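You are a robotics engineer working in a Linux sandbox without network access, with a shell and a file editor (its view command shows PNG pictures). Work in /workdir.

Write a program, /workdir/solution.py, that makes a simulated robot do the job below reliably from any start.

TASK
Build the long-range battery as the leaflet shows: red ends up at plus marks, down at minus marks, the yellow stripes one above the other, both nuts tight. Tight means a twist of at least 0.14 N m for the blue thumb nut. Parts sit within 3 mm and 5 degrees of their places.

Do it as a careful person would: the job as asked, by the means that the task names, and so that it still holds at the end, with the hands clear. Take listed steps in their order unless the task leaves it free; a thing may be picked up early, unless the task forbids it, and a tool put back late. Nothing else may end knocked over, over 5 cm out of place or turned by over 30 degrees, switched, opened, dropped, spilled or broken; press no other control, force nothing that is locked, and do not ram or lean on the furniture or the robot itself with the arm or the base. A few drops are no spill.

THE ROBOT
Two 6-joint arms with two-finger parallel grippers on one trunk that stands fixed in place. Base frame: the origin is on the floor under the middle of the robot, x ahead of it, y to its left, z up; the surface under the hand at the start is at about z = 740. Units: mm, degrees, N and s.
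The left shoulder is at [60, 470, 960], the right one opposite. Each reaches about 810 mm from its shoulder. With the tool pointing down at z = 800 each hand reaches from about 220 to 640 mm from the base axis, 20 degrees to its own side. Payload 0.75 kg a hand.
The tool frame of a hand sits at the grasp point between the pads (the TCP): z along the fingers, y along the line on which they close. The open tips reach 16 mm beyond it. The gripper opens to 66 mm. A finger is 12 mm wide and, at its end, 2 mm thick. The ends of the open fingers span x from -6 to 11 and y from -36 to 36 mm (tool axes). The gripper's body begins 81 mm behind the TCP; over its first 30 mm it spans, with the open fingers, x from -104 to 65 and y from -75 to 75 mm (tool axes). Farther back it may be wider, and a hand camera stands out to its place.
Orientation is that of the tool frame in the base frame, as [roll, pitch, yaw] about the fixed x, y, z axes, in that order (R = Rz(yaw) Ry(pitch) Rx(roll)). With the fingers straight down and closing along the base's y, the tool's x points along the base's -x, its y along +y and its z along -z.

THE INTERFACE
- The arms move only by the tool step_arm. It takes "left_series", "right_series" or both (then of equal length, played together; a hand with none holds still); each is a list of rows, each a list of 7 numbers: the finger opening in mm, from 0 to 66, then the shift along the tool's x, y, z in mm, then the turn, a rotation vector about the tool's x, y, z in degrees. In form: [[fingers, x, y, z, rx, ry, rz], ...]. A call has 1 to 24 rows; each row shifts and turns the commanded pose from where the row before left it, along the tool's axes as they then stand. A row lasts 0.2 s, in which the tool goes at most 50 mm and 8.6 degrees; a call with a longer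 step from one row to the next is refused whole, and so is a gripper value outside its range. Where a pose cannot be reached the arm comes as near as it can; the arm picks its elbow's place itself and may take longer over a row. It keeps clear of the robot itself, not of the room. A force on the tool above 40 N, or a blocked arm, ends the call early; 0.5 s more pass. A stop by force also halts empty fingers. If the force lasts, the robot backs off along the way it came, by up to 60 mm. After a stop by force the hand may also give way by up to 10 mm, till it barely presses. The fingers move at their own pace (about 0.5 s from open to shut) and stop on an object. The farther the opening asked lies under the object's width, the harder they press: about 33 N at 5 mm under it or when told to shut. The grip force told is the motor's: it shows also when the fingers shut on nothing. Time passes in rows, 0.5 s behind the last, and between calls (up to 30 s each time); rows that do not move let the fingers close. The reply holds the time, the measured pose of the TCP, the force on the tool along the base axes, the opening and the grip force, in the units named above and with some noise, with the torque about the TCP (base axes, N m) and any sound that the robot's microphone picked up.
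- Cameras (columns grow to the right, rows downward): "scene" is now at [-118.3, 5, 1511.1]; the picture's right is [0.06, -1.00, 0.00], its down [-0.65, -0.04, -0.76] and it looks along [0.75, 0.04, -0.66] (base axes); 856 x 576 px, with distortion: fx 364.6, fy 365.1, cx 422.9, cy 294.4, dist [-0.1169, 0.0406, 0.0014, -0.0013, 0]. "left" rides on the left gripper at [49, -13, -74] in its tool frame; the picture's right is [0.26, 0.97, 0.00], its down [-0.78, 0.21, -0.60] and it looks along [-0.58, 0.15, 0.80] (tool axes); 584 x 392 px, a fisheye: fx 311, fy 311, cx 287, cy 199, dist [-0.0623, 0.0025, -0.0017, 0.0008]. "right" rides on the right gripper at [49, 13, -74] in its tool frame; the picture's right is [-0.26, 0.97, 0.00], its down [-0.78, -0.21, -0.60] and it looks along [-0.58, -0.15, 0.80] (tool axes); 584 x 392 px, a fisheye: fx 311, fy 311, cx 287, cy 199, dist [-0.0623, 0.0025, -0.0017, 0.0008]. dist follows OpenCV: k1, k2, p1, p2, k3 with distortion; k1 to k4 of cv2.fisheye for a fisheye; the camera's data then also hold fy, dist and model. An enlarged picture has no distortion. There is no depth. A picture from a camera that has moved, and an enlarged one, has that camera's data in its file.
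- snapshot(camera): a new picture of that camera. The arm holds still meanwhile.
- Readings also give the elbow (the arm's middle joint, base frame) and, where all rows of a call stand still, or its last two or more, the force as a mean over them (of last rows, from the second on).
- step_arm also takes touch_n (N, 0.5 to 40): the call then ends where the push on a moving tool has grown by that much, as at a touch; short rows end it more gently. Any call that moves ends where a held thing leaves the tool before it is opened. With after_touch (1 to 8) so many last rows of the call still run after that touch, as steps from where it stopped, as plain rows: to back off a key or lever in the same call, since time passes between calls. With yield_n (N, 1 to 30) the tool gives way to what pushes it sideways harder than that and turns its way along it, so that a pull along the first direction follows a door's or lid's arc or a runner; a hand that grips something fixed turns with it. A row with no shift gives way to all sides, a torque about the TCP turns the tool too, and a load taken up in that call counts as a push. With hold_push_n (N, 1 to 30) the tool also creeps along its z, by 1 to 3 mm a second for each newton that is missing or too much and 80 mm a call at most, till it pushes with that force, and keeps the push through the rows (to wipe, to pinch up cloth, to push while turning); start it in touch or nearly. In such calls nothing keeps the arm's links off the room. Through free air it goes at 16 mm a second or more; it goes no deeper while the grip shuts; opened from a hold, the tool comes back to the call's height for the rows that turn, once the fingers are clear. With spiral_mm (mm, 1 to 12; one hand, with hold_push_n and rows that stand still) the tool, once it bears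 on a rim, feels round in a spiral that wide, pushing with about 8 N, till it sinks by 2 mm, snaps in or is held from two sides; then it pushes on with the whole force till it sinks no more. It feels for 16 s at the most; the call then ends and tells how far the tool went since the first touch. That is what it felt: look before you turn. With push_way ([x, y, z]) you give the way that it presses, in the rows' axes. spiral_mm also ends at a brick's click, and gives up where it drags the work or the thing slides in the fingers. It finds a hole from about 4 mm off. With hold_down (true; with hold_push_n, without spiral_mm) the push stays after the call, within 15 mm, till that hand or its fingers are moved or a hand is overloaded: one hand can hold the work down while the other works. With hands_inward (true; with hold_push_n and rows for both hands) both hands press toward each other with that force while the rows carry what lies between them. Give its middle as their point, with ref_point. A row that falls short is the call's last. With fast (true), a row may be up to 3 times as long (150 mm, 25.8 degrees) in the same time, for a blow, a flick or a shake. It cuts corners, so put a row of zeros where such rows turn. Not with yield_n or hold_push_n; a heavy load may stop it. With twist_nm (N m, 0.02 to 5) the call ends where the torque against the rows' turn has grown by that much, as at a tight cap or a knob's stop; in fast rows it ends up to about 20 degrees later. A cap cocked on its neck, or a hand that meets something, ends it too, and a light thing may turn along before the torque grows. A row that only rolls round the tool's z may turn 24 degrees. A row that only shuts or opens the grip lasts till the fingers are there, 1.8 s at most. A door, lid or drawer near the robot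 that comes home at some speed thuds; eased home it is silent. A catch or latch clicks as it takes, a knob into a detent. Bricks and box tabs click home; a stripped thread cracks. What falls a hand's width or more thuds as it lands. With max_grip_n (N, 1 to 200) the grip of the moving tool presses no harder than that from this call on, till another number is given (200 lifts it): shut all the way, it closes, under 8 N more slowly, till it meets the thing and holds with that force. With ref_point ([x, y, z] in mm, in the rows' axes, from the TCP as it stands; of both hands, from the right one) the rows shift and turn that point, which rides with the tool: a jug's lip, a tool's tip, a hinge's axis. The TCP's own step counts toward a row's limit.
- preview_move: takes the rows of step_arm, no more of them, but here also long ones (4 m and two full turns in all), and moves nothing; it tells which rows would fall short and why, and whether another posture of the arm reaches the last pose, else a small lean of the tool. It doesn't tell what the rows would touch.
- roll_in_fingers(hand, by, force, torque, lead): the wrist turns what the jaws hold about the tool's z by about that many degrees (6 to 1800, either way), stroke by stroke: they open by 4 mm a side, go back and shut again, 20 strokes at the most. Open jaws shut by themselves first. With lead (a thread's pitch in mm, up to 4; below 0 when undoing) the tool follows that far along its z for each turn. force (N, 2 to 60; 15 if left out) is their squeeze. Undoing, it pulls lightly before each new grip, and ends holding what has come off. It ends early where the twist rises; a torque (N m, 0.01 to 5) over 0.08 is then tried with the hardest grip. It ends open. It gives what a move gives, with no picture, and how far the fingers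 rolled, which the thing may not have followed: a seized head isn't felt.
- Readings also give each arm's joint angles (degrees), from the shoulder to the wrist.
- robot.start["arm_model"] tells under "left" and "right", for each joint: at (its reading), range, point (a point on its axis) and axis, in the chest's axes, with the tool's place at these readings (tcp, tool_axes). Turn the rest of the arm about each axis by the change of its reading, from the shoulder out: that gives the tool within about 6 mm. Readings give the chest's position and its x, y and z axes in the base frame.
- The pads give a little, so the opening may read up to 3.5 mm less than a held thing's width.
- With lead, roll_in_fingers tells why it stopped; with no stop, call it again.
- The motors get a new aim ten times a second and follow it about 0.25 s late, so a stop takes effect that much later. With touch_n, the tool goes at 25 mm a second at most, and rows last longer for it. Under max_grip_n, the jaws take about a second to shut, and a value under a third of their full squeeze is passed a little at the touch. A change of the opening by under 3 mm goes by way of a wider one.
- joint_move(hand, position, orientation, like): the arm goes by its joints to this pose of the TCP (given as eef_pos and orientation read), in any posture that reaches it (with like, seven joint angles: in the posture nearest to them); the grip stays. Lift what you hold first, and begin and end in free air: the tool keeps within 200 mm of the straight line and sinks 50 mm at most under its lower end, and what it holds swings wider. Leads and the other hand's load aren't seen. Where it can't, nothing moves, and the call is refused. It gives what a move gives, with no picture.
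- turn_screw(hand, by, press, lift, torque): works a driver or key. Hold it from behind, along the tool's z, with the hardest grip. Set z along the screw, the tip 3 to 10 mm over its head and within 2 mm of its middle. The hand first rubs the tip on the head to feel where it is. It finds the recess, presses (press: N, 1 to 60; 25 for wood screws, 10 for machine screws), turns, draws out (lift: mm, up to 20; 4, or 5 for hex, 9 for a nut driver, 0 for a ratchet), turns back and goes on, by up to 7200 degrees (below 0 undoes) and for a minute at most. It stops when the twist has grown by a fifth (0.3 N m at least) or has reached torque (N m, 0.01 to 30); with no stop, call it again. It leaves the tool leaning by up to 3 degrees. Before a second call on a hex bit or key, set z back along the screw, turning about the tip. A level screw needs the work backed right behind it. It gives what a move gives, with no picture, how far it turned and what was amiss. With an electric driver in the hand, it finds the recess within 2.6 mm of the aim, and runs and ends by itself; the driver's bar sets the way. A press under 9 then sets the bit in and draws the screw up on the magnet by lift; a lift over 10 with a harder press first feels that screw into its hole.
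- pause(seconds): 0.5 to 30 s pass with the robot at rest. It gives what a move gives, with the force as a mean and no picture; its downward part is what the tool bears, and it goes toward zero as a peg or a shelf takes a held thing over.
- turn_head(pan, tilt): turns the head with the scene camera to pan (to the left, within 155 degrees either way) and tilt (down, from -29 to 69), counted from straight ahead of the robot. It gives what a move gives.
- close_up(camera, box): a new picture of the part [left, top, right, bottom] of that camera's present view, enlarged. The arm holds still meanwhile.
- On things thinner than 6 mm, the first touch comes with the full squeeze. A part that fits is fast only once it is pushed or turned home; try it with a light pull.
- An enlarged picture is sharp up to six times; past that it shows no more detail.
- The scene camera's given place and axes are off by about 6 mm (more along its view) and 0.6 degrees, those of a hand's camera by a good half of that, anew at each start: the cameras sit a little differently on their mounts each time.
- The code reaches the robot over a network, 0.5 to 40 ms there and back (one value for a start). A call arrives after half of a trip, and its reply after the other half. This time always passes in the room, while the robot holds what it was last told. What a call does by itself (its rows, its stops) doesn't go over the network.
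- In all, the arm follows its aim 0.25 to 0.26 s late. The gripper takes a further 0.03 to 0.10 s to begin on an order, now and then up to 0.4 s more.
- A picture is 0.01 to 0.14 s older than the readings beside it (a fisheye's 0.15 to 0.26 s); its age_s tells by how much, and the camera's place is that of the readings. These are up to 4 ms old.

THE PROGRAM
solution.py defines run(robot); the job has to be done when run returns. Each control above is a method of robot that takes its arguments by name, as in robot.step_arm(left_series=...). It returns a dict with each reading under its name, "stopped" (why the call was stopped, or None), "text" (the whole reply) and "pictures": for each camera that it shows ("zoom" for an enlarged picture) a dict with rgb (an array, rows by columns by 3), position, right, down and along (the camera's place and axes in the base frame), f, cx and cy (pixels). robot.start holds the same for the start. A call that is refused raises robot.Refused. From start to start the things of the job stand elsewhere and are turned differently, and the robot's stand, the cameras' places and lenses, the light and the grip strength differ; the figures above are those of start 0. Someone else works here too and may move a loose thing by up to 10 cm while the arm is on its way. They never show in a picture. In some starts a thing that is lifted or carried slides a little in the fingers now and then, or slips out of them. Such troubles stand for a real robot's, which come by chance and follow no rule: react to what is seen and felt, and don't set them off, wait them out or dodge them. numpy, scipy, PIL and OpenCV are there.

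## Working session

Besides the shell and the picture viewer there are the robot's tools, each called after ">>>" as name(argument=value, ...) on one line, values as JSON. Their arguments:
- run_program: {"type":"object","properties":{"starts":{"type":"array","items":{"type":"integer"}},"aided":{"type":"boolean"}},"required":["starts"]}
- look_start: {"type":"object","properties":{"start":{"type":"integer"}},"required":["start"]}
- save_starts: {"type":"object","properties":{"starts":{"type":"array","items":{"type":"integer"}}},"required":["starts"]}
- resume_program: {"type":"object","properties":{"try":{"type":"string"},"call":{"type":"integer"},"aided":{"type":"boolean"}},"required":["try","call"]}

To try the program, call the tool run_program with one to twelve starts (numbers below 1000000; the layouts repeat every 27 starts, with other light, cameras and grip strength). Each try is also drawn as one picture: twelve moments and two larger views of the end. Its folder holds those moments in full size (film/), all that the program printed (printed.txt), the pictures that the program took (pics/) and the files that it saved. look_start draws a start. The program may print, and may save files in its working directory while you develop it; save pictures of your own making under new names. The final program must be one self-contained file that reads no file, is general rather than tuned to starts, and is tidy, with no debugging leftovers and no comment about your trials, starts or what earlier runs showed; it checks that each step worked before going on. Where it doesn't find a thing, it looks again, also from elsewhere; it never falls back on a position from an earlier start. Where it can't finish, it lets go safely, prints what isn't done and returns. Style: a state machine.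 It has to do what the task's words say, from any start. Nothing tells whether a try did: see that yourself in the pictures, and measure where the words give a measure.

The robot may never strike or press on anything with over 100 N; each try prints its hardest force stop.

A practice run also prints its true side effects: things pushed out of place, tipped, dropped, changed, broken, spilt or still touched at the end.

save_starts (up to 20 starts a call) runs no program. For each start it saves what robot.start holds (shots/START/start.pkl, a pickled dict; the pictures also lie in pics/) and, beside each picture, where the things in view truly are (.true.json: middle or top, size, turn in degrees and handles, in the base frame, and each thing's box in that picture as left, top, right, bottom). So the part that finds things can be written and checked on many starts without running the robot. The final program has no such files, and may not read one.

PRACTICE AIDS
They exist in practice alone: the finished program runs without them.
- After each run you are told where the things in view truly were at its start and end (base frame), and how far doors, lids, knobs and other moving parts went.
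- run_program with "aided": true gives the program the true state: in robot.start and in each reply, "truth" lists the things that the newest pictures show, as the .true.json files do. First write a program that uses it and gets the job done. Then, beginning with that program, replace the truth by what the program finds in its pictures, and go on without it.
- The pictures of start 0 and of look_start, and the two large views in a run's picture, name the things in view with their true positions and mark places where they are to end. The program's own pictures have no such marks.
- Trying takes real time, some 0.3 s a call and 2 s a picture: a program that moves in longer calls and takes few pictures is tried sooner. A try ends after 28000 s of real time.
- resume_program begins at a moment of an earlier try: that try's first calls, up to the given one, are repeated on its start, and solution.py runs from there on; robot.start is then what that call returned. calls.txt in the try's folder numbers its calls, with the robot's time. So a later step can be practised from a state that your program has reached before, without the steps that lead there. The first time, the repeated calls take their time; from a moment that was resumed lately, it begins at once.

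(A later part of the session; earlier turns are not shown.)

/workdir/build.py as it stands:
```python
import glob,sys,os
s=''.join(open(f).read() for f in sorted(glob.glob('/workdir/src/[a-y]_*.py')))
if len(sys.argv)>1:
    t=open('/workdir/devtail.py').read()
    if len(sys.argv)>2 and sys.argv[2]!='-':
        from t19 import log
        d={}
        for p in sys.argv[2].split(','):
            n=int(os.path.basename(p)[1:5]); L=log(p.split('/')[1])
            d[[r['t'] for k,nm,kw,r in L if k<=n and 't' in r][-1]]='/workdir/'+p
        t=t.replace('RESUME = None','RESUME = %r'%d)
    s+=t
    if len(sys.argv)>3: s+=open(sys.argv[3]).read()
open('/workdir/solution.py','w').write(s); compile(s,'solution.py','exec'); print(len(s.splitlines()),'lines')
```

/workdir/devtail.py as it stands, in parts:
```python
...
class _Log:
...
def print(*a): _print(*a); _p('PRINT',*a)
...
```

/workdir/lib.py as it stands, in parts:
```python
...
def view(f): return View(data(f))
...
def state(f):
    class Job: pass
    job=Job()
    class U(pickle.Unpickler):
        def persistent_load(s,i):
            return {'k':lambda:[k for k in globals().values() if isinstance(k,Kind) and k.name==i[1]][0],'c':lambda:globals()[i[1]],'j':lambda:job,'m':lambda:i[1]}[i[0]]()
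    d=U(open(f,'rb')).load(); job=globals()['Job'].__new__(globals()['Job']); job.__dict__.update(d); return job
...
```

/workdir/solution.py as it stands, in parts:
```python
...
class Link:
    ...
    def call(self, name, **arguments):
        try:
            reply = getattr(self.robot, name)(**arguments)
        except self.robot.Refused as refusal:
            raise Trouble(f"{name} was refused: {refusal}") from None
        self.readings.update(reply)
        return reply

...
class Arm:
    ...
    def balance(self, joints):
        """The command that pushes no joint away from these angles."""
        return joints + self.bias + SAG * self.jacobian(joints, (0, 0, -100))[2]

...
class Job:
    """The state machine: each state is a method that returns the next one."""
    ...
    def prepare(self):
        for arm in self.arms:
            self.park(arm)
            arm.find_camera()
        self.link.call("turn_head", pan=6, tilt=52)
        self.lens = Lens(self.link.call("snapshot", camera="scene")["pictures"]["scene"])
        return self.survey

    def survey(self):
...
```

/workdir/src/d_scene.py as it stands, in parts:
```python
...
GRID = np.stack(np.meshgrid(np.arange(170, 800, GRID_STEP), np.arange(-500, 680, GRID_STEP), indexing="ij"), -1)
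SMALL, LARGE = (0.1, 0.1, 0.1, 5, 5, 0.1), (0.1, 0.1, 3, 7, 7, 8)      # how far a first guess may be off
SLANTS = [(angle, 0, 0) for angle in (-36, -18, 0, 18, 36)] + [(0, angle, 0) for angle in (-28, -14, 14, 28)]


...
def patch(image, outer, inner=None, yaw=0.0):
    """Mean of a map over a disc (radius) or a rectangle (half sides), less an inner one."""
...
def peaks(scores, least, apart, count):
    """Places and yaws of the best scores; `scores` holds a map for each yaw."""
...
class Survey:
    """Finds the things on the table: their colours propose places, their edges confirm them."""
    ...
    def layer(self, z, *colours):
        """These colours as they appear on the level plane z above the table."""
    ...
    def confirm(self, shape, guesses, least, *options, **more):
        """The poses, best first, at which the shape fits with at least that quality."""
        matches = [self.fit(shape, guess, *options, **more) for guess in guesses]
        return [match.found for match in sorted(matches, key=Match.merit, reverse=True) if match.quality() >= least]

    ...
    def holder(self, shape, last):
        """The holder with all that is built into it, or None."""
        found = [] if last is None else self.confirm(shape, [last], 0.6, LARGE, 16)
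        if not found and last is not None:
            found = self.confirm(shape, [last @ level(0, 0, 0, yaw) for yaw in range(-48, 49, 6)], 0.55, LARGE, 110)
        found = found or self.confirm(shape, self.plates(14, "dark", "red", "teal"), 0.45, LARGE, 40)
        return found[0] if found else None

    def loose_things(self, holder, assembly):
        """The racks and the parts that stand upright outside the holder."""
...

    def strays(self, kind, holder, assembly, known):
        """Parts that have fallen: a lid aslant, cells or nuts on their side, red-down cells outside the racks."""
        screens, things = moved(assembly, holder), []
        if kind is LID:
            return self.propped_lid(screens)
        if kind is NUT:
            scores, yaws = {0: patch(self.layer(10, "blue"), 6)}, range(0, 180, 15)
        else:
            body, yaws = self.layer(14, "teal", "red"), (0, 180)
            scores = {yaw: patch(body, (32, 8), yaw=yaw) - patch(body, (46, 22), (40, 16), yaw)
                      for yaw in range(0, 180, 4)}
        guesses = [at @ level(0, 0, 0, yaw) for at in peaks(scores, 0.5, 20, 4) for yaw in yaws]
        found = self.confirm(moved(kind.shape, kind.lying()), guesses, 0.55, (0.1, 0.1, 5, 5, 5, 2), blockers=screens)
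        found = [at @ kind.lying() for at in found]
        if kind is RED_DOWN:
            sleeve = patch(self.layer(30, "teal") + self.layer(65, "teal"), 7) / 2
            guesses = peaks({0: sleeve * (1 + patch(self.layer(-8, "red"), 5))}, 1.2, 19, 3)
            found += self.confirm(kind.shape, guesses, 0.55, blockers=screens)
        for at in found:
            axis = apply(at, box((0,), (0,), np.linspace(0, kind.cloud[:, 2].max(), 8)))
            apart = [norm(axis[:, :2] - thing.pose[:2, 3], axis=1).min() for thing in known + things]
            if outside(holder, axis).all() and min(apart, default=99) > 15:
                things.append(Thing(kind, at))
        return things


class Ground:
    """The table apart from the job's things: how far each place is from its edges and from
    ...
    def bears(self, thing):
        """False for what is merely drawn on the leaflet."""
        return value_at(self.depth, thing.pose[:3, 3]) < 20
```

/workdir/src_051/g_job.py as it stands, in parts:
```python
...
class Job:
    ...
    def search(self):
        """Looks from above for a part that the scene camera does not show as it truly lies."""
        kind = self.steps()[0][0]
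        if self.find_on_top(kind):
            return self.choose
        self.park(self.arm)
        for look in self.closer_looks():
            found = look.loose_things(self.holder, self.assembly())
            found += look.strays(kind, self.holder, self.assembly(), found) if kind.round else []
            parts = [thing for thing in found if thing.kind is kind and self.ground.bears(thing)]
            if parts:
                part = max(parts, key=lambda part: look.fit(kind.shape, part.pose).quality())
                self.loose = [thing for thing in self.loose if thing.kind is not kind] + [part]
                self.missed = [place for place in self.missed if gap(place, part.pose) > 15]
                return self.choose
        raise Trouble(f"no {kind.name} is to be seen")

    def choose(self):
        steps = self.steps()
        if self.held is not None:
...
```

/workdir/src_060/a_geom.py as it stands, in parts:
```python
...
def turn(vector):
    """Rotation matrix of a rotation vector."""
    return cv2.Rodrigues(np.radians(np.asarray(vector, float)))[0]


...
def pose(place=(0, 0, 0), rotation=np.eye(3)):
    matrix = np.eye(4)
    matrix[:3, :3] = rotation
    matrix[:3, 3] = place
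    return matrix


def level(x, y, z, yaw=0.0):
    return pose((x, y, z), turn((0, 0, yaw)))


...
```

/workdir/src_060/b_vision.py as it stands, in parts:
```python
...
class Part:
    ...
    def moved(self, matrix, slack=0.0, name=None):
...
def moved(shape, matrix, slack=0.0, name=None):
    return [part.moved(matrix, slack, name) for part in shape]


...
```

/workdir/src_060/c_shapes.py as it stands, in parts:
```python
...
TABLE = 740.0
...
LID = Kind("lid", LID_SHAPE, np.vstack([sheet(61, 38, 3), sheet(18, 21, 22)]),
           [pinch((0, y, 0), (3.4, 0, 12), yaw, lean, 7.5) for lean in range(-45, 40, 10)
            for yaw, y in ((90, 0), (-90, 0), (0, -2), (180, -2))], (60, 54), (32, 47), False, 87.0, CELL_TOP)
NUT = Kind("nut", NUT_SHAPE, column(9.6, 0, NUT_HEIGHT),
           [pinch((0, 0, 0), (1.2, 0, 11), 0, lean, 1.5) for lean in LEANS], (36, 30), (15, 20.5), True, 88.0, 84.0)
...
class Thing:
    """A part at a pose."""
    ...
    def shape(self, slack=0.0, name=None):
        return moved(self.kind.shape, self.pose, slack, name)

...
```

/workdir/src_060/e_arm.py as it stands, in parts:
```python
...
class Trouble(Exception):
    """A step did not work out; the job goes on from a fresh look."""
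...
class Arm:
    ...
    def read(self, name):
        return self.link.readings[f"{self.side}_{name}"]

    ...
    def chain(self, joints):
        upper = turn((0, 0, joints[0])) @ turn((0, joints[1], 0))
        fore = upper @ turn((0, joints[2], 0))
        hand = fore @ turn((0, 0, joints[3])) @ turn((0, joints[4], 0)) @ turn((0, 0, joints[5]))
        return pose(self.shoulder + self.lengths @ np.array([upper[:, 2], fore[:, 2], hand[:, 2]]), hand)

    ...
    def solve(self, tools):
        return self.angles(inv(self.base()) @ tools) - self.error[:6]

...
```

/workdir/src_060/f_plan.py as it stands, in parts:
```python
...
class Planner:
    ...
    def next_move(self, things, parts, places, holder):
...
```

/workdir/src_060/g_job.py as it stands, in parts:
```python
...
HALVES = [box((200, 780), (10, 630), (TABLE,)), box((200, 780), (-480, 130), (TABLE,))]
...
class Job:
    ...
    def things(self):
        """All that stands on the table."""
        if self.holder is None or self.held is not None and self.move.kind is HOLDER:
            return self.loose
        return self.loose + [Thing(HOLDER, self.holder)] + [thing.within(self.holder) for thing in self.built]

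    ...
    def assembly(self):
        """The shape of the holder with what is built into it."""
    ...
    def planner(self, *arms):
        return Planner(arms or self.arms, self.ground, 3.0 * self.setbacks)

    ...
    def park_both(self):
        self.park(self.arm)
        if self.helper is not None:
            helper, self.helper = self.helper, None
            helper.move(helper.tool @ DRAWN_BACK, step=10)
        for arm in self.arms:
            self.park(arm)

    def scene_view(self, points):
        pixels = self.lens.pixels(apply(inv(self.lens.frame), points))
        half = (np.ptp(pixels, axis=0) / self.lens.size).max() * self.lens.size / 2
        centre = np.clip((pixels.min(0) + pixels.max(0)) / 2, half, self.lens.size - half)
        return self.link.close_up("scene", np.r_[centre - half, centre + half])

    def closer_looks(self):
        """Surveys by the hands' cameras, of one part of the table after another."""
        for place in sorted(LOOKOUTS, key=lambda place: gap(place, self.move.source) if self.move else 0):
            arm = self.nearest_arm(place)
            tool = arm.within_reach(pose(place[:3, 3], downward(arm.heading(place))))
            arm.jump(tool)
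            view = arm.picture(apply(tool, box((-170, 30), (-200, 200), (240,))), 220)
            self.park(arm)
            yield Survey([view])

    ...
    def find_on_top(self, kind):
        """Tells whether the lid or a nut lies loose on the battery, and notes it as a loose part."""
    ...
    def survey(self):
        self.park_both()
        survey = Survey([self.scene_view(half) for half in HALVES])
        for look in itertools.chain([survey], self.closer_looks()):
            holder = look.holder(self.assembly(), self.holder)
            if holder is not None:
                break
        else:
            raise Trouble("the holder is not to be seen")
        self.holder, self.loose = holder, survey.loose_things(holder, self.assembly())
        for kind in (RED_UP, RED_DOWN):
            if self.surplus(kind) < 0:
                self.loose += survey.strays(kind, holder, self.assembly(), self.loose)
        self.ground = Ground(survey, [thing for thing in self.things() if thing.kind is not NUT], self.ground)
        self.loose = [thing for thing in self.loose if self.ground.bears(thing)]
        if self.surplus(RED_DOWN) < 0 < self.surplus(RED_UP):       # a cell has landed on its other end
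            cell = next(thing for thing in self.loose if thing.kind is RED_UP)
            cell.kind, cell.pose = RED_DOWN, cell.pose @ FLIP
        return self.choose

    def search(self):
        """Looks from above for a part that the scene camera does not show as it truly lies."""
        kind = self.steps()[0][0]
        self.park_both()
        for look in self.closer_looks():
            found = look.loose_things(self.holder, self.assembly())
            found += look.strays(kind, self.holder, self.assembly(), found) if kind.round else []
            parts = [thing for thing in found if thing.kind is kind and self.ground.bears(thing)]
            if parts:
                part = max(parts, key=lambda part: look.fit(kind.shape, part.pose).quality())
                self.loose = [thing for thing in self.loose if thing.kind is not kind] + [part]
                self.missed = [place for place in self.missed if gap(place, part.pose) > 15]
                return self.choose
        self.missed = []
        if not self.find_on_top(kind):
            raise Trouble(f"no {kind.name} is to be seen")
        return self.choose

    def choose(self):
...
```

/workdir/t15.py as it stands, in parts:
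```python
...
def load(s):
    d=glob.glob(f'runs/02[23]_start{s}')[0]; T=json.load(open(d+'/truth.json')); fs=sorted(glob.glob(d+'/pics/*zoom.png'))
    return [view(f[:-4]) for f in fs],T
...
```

```bash
cd /workdir; cp src_060/d_scene.py src/d_scene.py; python3 - <<'E'
p='src/d_scene.py'; s=open(p).read()
s=s.replace('''    def strays(self, kind, holder, assembly, known):
''','''    def propped_lids(self, holder, assembly):
        """The poses at which the lid may lie aslant, one edge on the table; its label proposes the place."""
        def resting(rotation):
            return pose((0, 0, -(LID.shape[0].points @ rotation[2]).min()), rotation)

        teal, screens = self.layer(34, "teal"), moved(assembly, holder)
        postures = [resting(turn((0, 0, yaw)) @ turn(slant)) for yaw in range(0, 360, 20) for slant in SLANTS]
        guesses = [at @ pose(-22 * posture[:3, 2] * (1, 1, 0)) @ posture for posture in postures
                   for at in peaks({0: patch(teal, 13) - patch(teal, 34, 24)}, 0.3, 30, 3)]
        found = self.confirm(LID.shape, guesses, 0.3, (8, 8, 8, 7, 7, 8), blockers=screens)[:12]
        guesses = [level(*at[:2, 3], TABLE) @ resting(at[:3, :3]) for at in found]
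        return self.confirm(LID.shape, guesses, 0.55, (4, 4, 3, 7, 7, 8), blockers=screens)

    def strays(self, kind, holder, assembly, known):
''')
s=s.replace('''        guesses = [at @ pose(-22 * posture[:3, 2] * (1, 1, 0)) @ posture for posture in postures
                   for at in peaks({0: patch(teal, 13) - patch(teal, 34, 24)}, 0.3, 30, 3)]
''','''        guesses = [at @ pose(-22 * posture[:3, 2] * (1, 1, 0)) @ posture
                   for at in peaks({0: patch(teal, 13) - patch(teal, 34, 24)}, 0.3, 30, 3) for posture in postures]
''')
s=s.replace('''# how far a first guess may be off
''','''# how far a first guess may be off
SLANTS = [(angle, 0, 0) for angle in (-36, -18, 0, 18, 36)] + [(0, angle, 0) for angle in (-28, -14, 14, 28)]
''')
open(p,'w').write(s)
p='src/g_job.py'; s=open(p).read()
s=s.replace('''        if not self.find_on_top(kind):
            raise Trouble(f"no {kind.name} is to be seen")
        return self.choose
''','''        if self.find_on_top(kind):
            return self.choose
        if kind is LID:
            return self.search_aslant
        raise Trouble(f"no {kind.name} is to be seen")

    def search_aslant(self):
        """Looks for a lid that has fallen with one edge on something."""
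        self.park_both()
        for look in itertools.chain([self.overview()], self.closer_looks()):
            lids = [Thing(LID, at) for at in look.propped_lids(self.holder, self.assembly())]
            if lids := list(filter(self.ground.bears, lids)):
                self.loose = [thing for thing in self.loose if thing.kind is not LID] + lids[:1]
                return self.choose
        raise Trouble("no lid is to be seen")
''')
s=s.replace('''    def closer_looks(self):
''','''    def overview(self):
        return Survey([self.scene_view(half) for half in HALVES])

    def closer_looks(self):
''')
s=s.replace("survey = Survey([self.scene_view(half) for half in HALVES])","survey = self.overview()")
open(p,'w').write(s)
E
diff -r src src_060
cat > t49.py <<'E'
from lib import *
import time
j=state(sorted(glob.glob('runs/051_start0/s*_choose.pkl'))[3])
j.built=[Thing(k,p) for k,ps in j.order[:2] for p in ps]
R='runs/060_start56/pics/%d_zoom'
sv=Survey([view(R%422),view(R%423)])
h=sv.holder(j.assembly(),level(298,-11,TABLE,-89)); j.holder=h
j.loose=sv.loose_things(h,j.assembly()); print([(t.kind.name,t.pose[:2,3]) for t in j.loose])
j.ground=Ground(sv,[t for t in j.things() if t.kind is not NUT],None)
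t=time.time(); at=sv.propped_lids(h,j.assembly()); print(len(at),time.time()-t); lid=Thing(LID,at[0]); print(lid.pose, j.ground.bears(lid))
j.loose.append(lid)
j.ground=Ground(sv,[t for t in j.things() if t.kind is not NUT],None)
m=j.planner().next_move(j.things(),[lid],j.order[2][1],h)
print(m.cost,m.arm.side,m.place is not None,m.arm.solve(m.source@m.grasp),m.arm.solve(m.target@m.grasp),'\n',m.source@m.grasp,'\n',m.target)
E
python3 t49.py; sed -n 412,426p runs/060_start56/calls.txt | cut -c1-160
```

```text
diff -r src/d_scene.py src_060/d_scene.py
8d7
< SLANTS = [(angle, 0, 0) for angle in (-36, -18, 0, 18, 36)] + [(0, angle, 0) for angle in (-28, -14, 14, 28)]
165,177d163
< 
<     def propped_lids(self, holder, assembly):
<         """The poses at which the lid may lie aslant, one edge on the table; its label proposes the place."""
<         def resting(rotation):
<             return pose((0, 0, -(LID.shape[0].points @ rotation[2]).min()), rotation)
< 
<         teal, screens = self.layer(34, "teal"), moved(assembly, holder)
<         postures = [resting(turn((0, 0, yaw)) @ turn(slant)) for yaw in range(0, 360, 20) for slant in SLANTS]
<         guesses = [at @ pose(-22 * posture[:3, 2] * (1, 1, 0)) @ posture
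<                    for at in peaks({0: patch(teal, 13) - patch(teal, 34, 24)}, 0.3, 30, 3) for posture in postures]
<         found = self.confirm(LID.shape, guesses, 0.3, (8, 8, 8, 7, 7, 8), blockers=screens)[:12]
<         guesses = [level(*at[:2, 3], TABLE) @ resting(at[:3, :3]) for at in found]
<         return self.confirm(LID.shape, guesses, 0.55, (4, 4, 3, 7, 7, 8), blockers=screens)
diff -r src/g_job.py src_060/g_job.py
151,153d150
<     def overview(self):
<         return Survey([self.scene_view(half) for half in HALVES])
< 
245c242
<         survey = self.overview()
---
>         survey = Survey([self.scene_view(half) for half in HALVES])
277,291c274,276
<         if self.find_on_top(kind):
<             return self.choose
<         if kind is LID:
<             return self.search_aslant
<         raise Trouble(f"no {kind.name} is to be seen")
< 
<     def search_aslant(self):
<         """Looks for a lid that has fallen with one edge on something."""
<         self.park_both()
<         for look in itertools.chain([self.overview()], self.closer_looks()):
<             lids = [Thing(LID, at) for at in look.propped_lids(self.holder, self.assembly())]
<             if lids := list(filter(self.ground.bears, lids)):
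<                 self.loose = [thing for thing in self.loose if thing.kind is not LID] + lids[:1]
<                 return self.choose
<         raise Trouble("no lid is to be seen")
---
>         if not self.find_on_top(kind):
>             raise Trouble(f"no {kind.name} is to be seen")
>         return self.choose
[('rack', array([ 487.4 , -181.81])), ('rack', array([465.81, 184.66])), ('nut', array([ 586.31, -307.19])), ('nut', array([519.56, -81.7 ]))]
8 5.969567060470581
[[  0.5    0.82   0.28 355.93]
 [ -0.87   0.47   0.15  52.49]
 [ -0.01  -0.31   0.95 751.86]
 [  0.     0.     0.     1.  ]] True
1.758475961805825 left True [-52.57  57.05  63.29  -3.59  60.57 -80.49] [-69.75  50.6   63.25  15.96  61.8  -76.59] 
 [[ -0.87  -0.5   -0.05 362.96]
 [ -0.5    0.87  -0.02  56.3 ]
 [  0.06   0.01  -1.   775.58]
 [  0.     0.     0.     1.  ]] 
 [[ -0.     1.     0.   288.22]
 [ -1.    -0.    -0.    -9.27]
 [ -0.    -0.     1.   815.  ]
 [  0.     0.     0.     1.  ]]
412 553.3 s close_up
413 554.3 s step_arm
414 558.6 s step_arm
415 559.4 s joint_move
416 562.1 s joint_move
417 563.1 s pause
418 563.2 s close_up
419 564.1 s step_arm
420 566.2 s step_arm
421 567.0 s joint_move
422 570.3 s joint_move
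423 571.3 s pause
424 571.3 s close_up
425 572.2 s step_arm
426 575.6 s step_arm
```

>>> save_starts(starts=[56])

```text
shots/56: start.pkl, pics/000_scene.true.json, pics/000_right.true.json, pics/000_left.true.json
```

```bash
cd /workdir; grep -n -B3 -A12 -i "left the tool\|stopped" runs/060_start56/calls.txt | head -60; cat runs/060_start56/pics/422_zoom.json; cat runs/060_start56/pics/426_zoom.json | head -c 600; echo; sed -n 370,412p runs/060_start56/calls.txt | tr '\n' ';'
```

```text
{"position": [-128.6, 8.4, 1495.1], "right": [0.1064, -0.9943, 0.0], "down": [-0.7821, -0.0837, -0.6175], "along": [0.6139, 0.0657, -0.7866], "f": 1088.4, "cx": 763.5, "cy": 278.7, "age_s": 0.045}{"position": [285.1, 464.7, 1057.5], "right": [-0.2988, 0.9525, -0.0585], "down": [0.784, 0.2799, 0.5541], "along": [0.5442, 0.1197, -0.8304], "f": 370.0, "cx": 302.9, "cy": 419.6, "age_s": 0.153}
370 490.9 s pause;371 490.9 s close_up;372 493.0 s step_arm;373 494.3 s step_arm;374 495.8 s step_arm;375 497.2 s step_arm;376 500.7 s step_arm;377 502.0 s step_arm;378 503.5 s step_arm;379 504.9 s step_arm;380 508.8 s step_arm;381 509.6 s joint_move;382 509.6 s close_up;383 509.7 s close_up;384 512.0 s joint_move;385 513.0 s pause;386 513.0 s close_up;387 515.9 s joint_move;388 516.9 s pause;389 516.9 s close_up;390 517.9 s step_arm;391 520.6 s step_arm;392 521.4 s joint_move;393 524.1 s joint_move;394 525.1 s pause;395 525.1 s close_up;396 526.0 s step_arm;397 528.6 s step_arm;398 529.3 s joint_move;399 532.6 s joint_move;400 533.6 s pause;401 533.6 s close_up;402 534.6 s step_arm;403 538.3 s step_arm;404 539.1 s joint_move;405 542.5 s joint_move;406 543.5 s pause;407 543.5 s close_up;408 547.9 s step_arm;409 548.6 s joint_move;410 552.3 s joint_move;411 553.3 s pause;412 553.3 s close_up;
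```

```bash
cd /workdir; cat > x56.py <<'E'

def run(robot):
    robot = _Log(robot)
    robot.start = pickle.load(open('/workdir/shots/56/start.pkl', 'rb'))
    job = Job(robot); _J[0] = job
    job.link.call('pause', seconds=.5)
    for arm in job.arms:
        arm.opening = arm.read('grip_width'); arm.command = arm.joints; arm.centre = arm.balance(arm.joints)
    job.prepare()
    job.built = [Thing(k, p) for k, ps in job.order[:2] for p in ps]
    job.holder = level(298, -11, TABLE, -89)
    job.survey(); job.approved = job.holder
    state = job.search_aslant
    for _ in range(30):
        if len(job.built) == 7 or job.setbacks > 3: break
        try: state = state()
        except Trouble as t:
            print(state.__name__, t); job.setbacks += 1; state = job.recover
E
python3 build.py dev - x56.py; tail -5 solution.py
```

```text
2038 lines
    for _ in range(30):
        if len(job.built) == 7 or job.setbacks > 3: break
        try: state = state()
        except Trouble as t:
            print(state.__name__, t); job.setbacks += 1; state = job.recover
```

>>> resume_program(try="060_start56", call=381)

```text
start 56: the program ran to its end; ended at 587 s after 56 calls; force stops 0; side effects: none; picture: runs/062_start56/film.png
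truly, at the start (base frame, mm): cell holder middle [557.0, 11.0, 784.0], turned 21.0 degrees; teal cell middle [457.0, -303.0, 775.0], turned 72.0 degrees; teal cell middle [524.0, -215.0, 780.0], turned -59.0 degrees; teal cell middle [709.0, 270.0, 775.0], turned -4.0 degrees; teal cell middle [481.0, -143.0, 780.0], turned -59.0 degrees; teal cell middle [398.0, 24.0, 775.0], turned -122.0 degrees; teal cell middle [471.0, 140.0, 780.0], turned -90.0 degrees; contact lid middle [423.0, 441.0, 751.0], turned -90.0 degrees; blue thumb nut middle [530.0, -80.0, 747.0], turned 113.0 degrees; blue thumb nut middle [602.0, -305.0, 747.0], turned -91.0 degrees; cell rack middle [471.0, 182.0, 750.0], turned -90.0 degrees; cell rack middle [503.0, -179.0, 750.0], turned -59.0 degrees
truly, at the end (base frame, mm): cell holder middle [298.0, -11.0, 784.0], turned -89.0 degrees; teal cell middle [276.0, -12.0, 779.0], turned 102.0 degrees; teal cell middle [320.0, -11.0, 779.0], turned 1.0 degrees; teal cell middle [321.0, -36.0, 779.0], turned -94.0 degrees; teal cell middle [277.0, -36.0, 779.0], turned -14.0 degrees; teal cell middle [320.0, 14.0, 779.0], turned -138.0 degrees; teal cell middle [276.0, 14.0, 779.0], turned -149.0 degrees; contact lid middle [298.0, -12.0, 825.0], turned -89.0 degrees; blue thumb nut middle [530.0, -80.0, 747.0], turned 113.0 degrees; blue thumb nut middle [602.0, -305.0, 747.0], turned -91.0 degrees; cell rack middle [471.0, 183.0, 750.0], turned -91.0 degrees; cell rack middle [501.0, -181.0, 750.0], turned -59.0 degrees; flight stack plate middle [453.0, -748.0, 751.0], turned -87.0 degrees; blue motor arm middle [455.0, -831.0, 760.0], turned 4.0 degrees
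lid built in
```

```bash
cd /workdir; python3 build.py; awk 'length>120' solution.py | wc -l; python3 -c "import ast;ast.parse(open('solution.py').read())"; python3 -m pyflakes solution.py 2>&1 | head; cp solution.py solution_063.py; rm -rf src_063; cp -r src src_063; diff solution_060.py solution.py | grep -c '^[<>]'
```

```text
1932 lines
0
python3.13: No module named pyflakes
37
```

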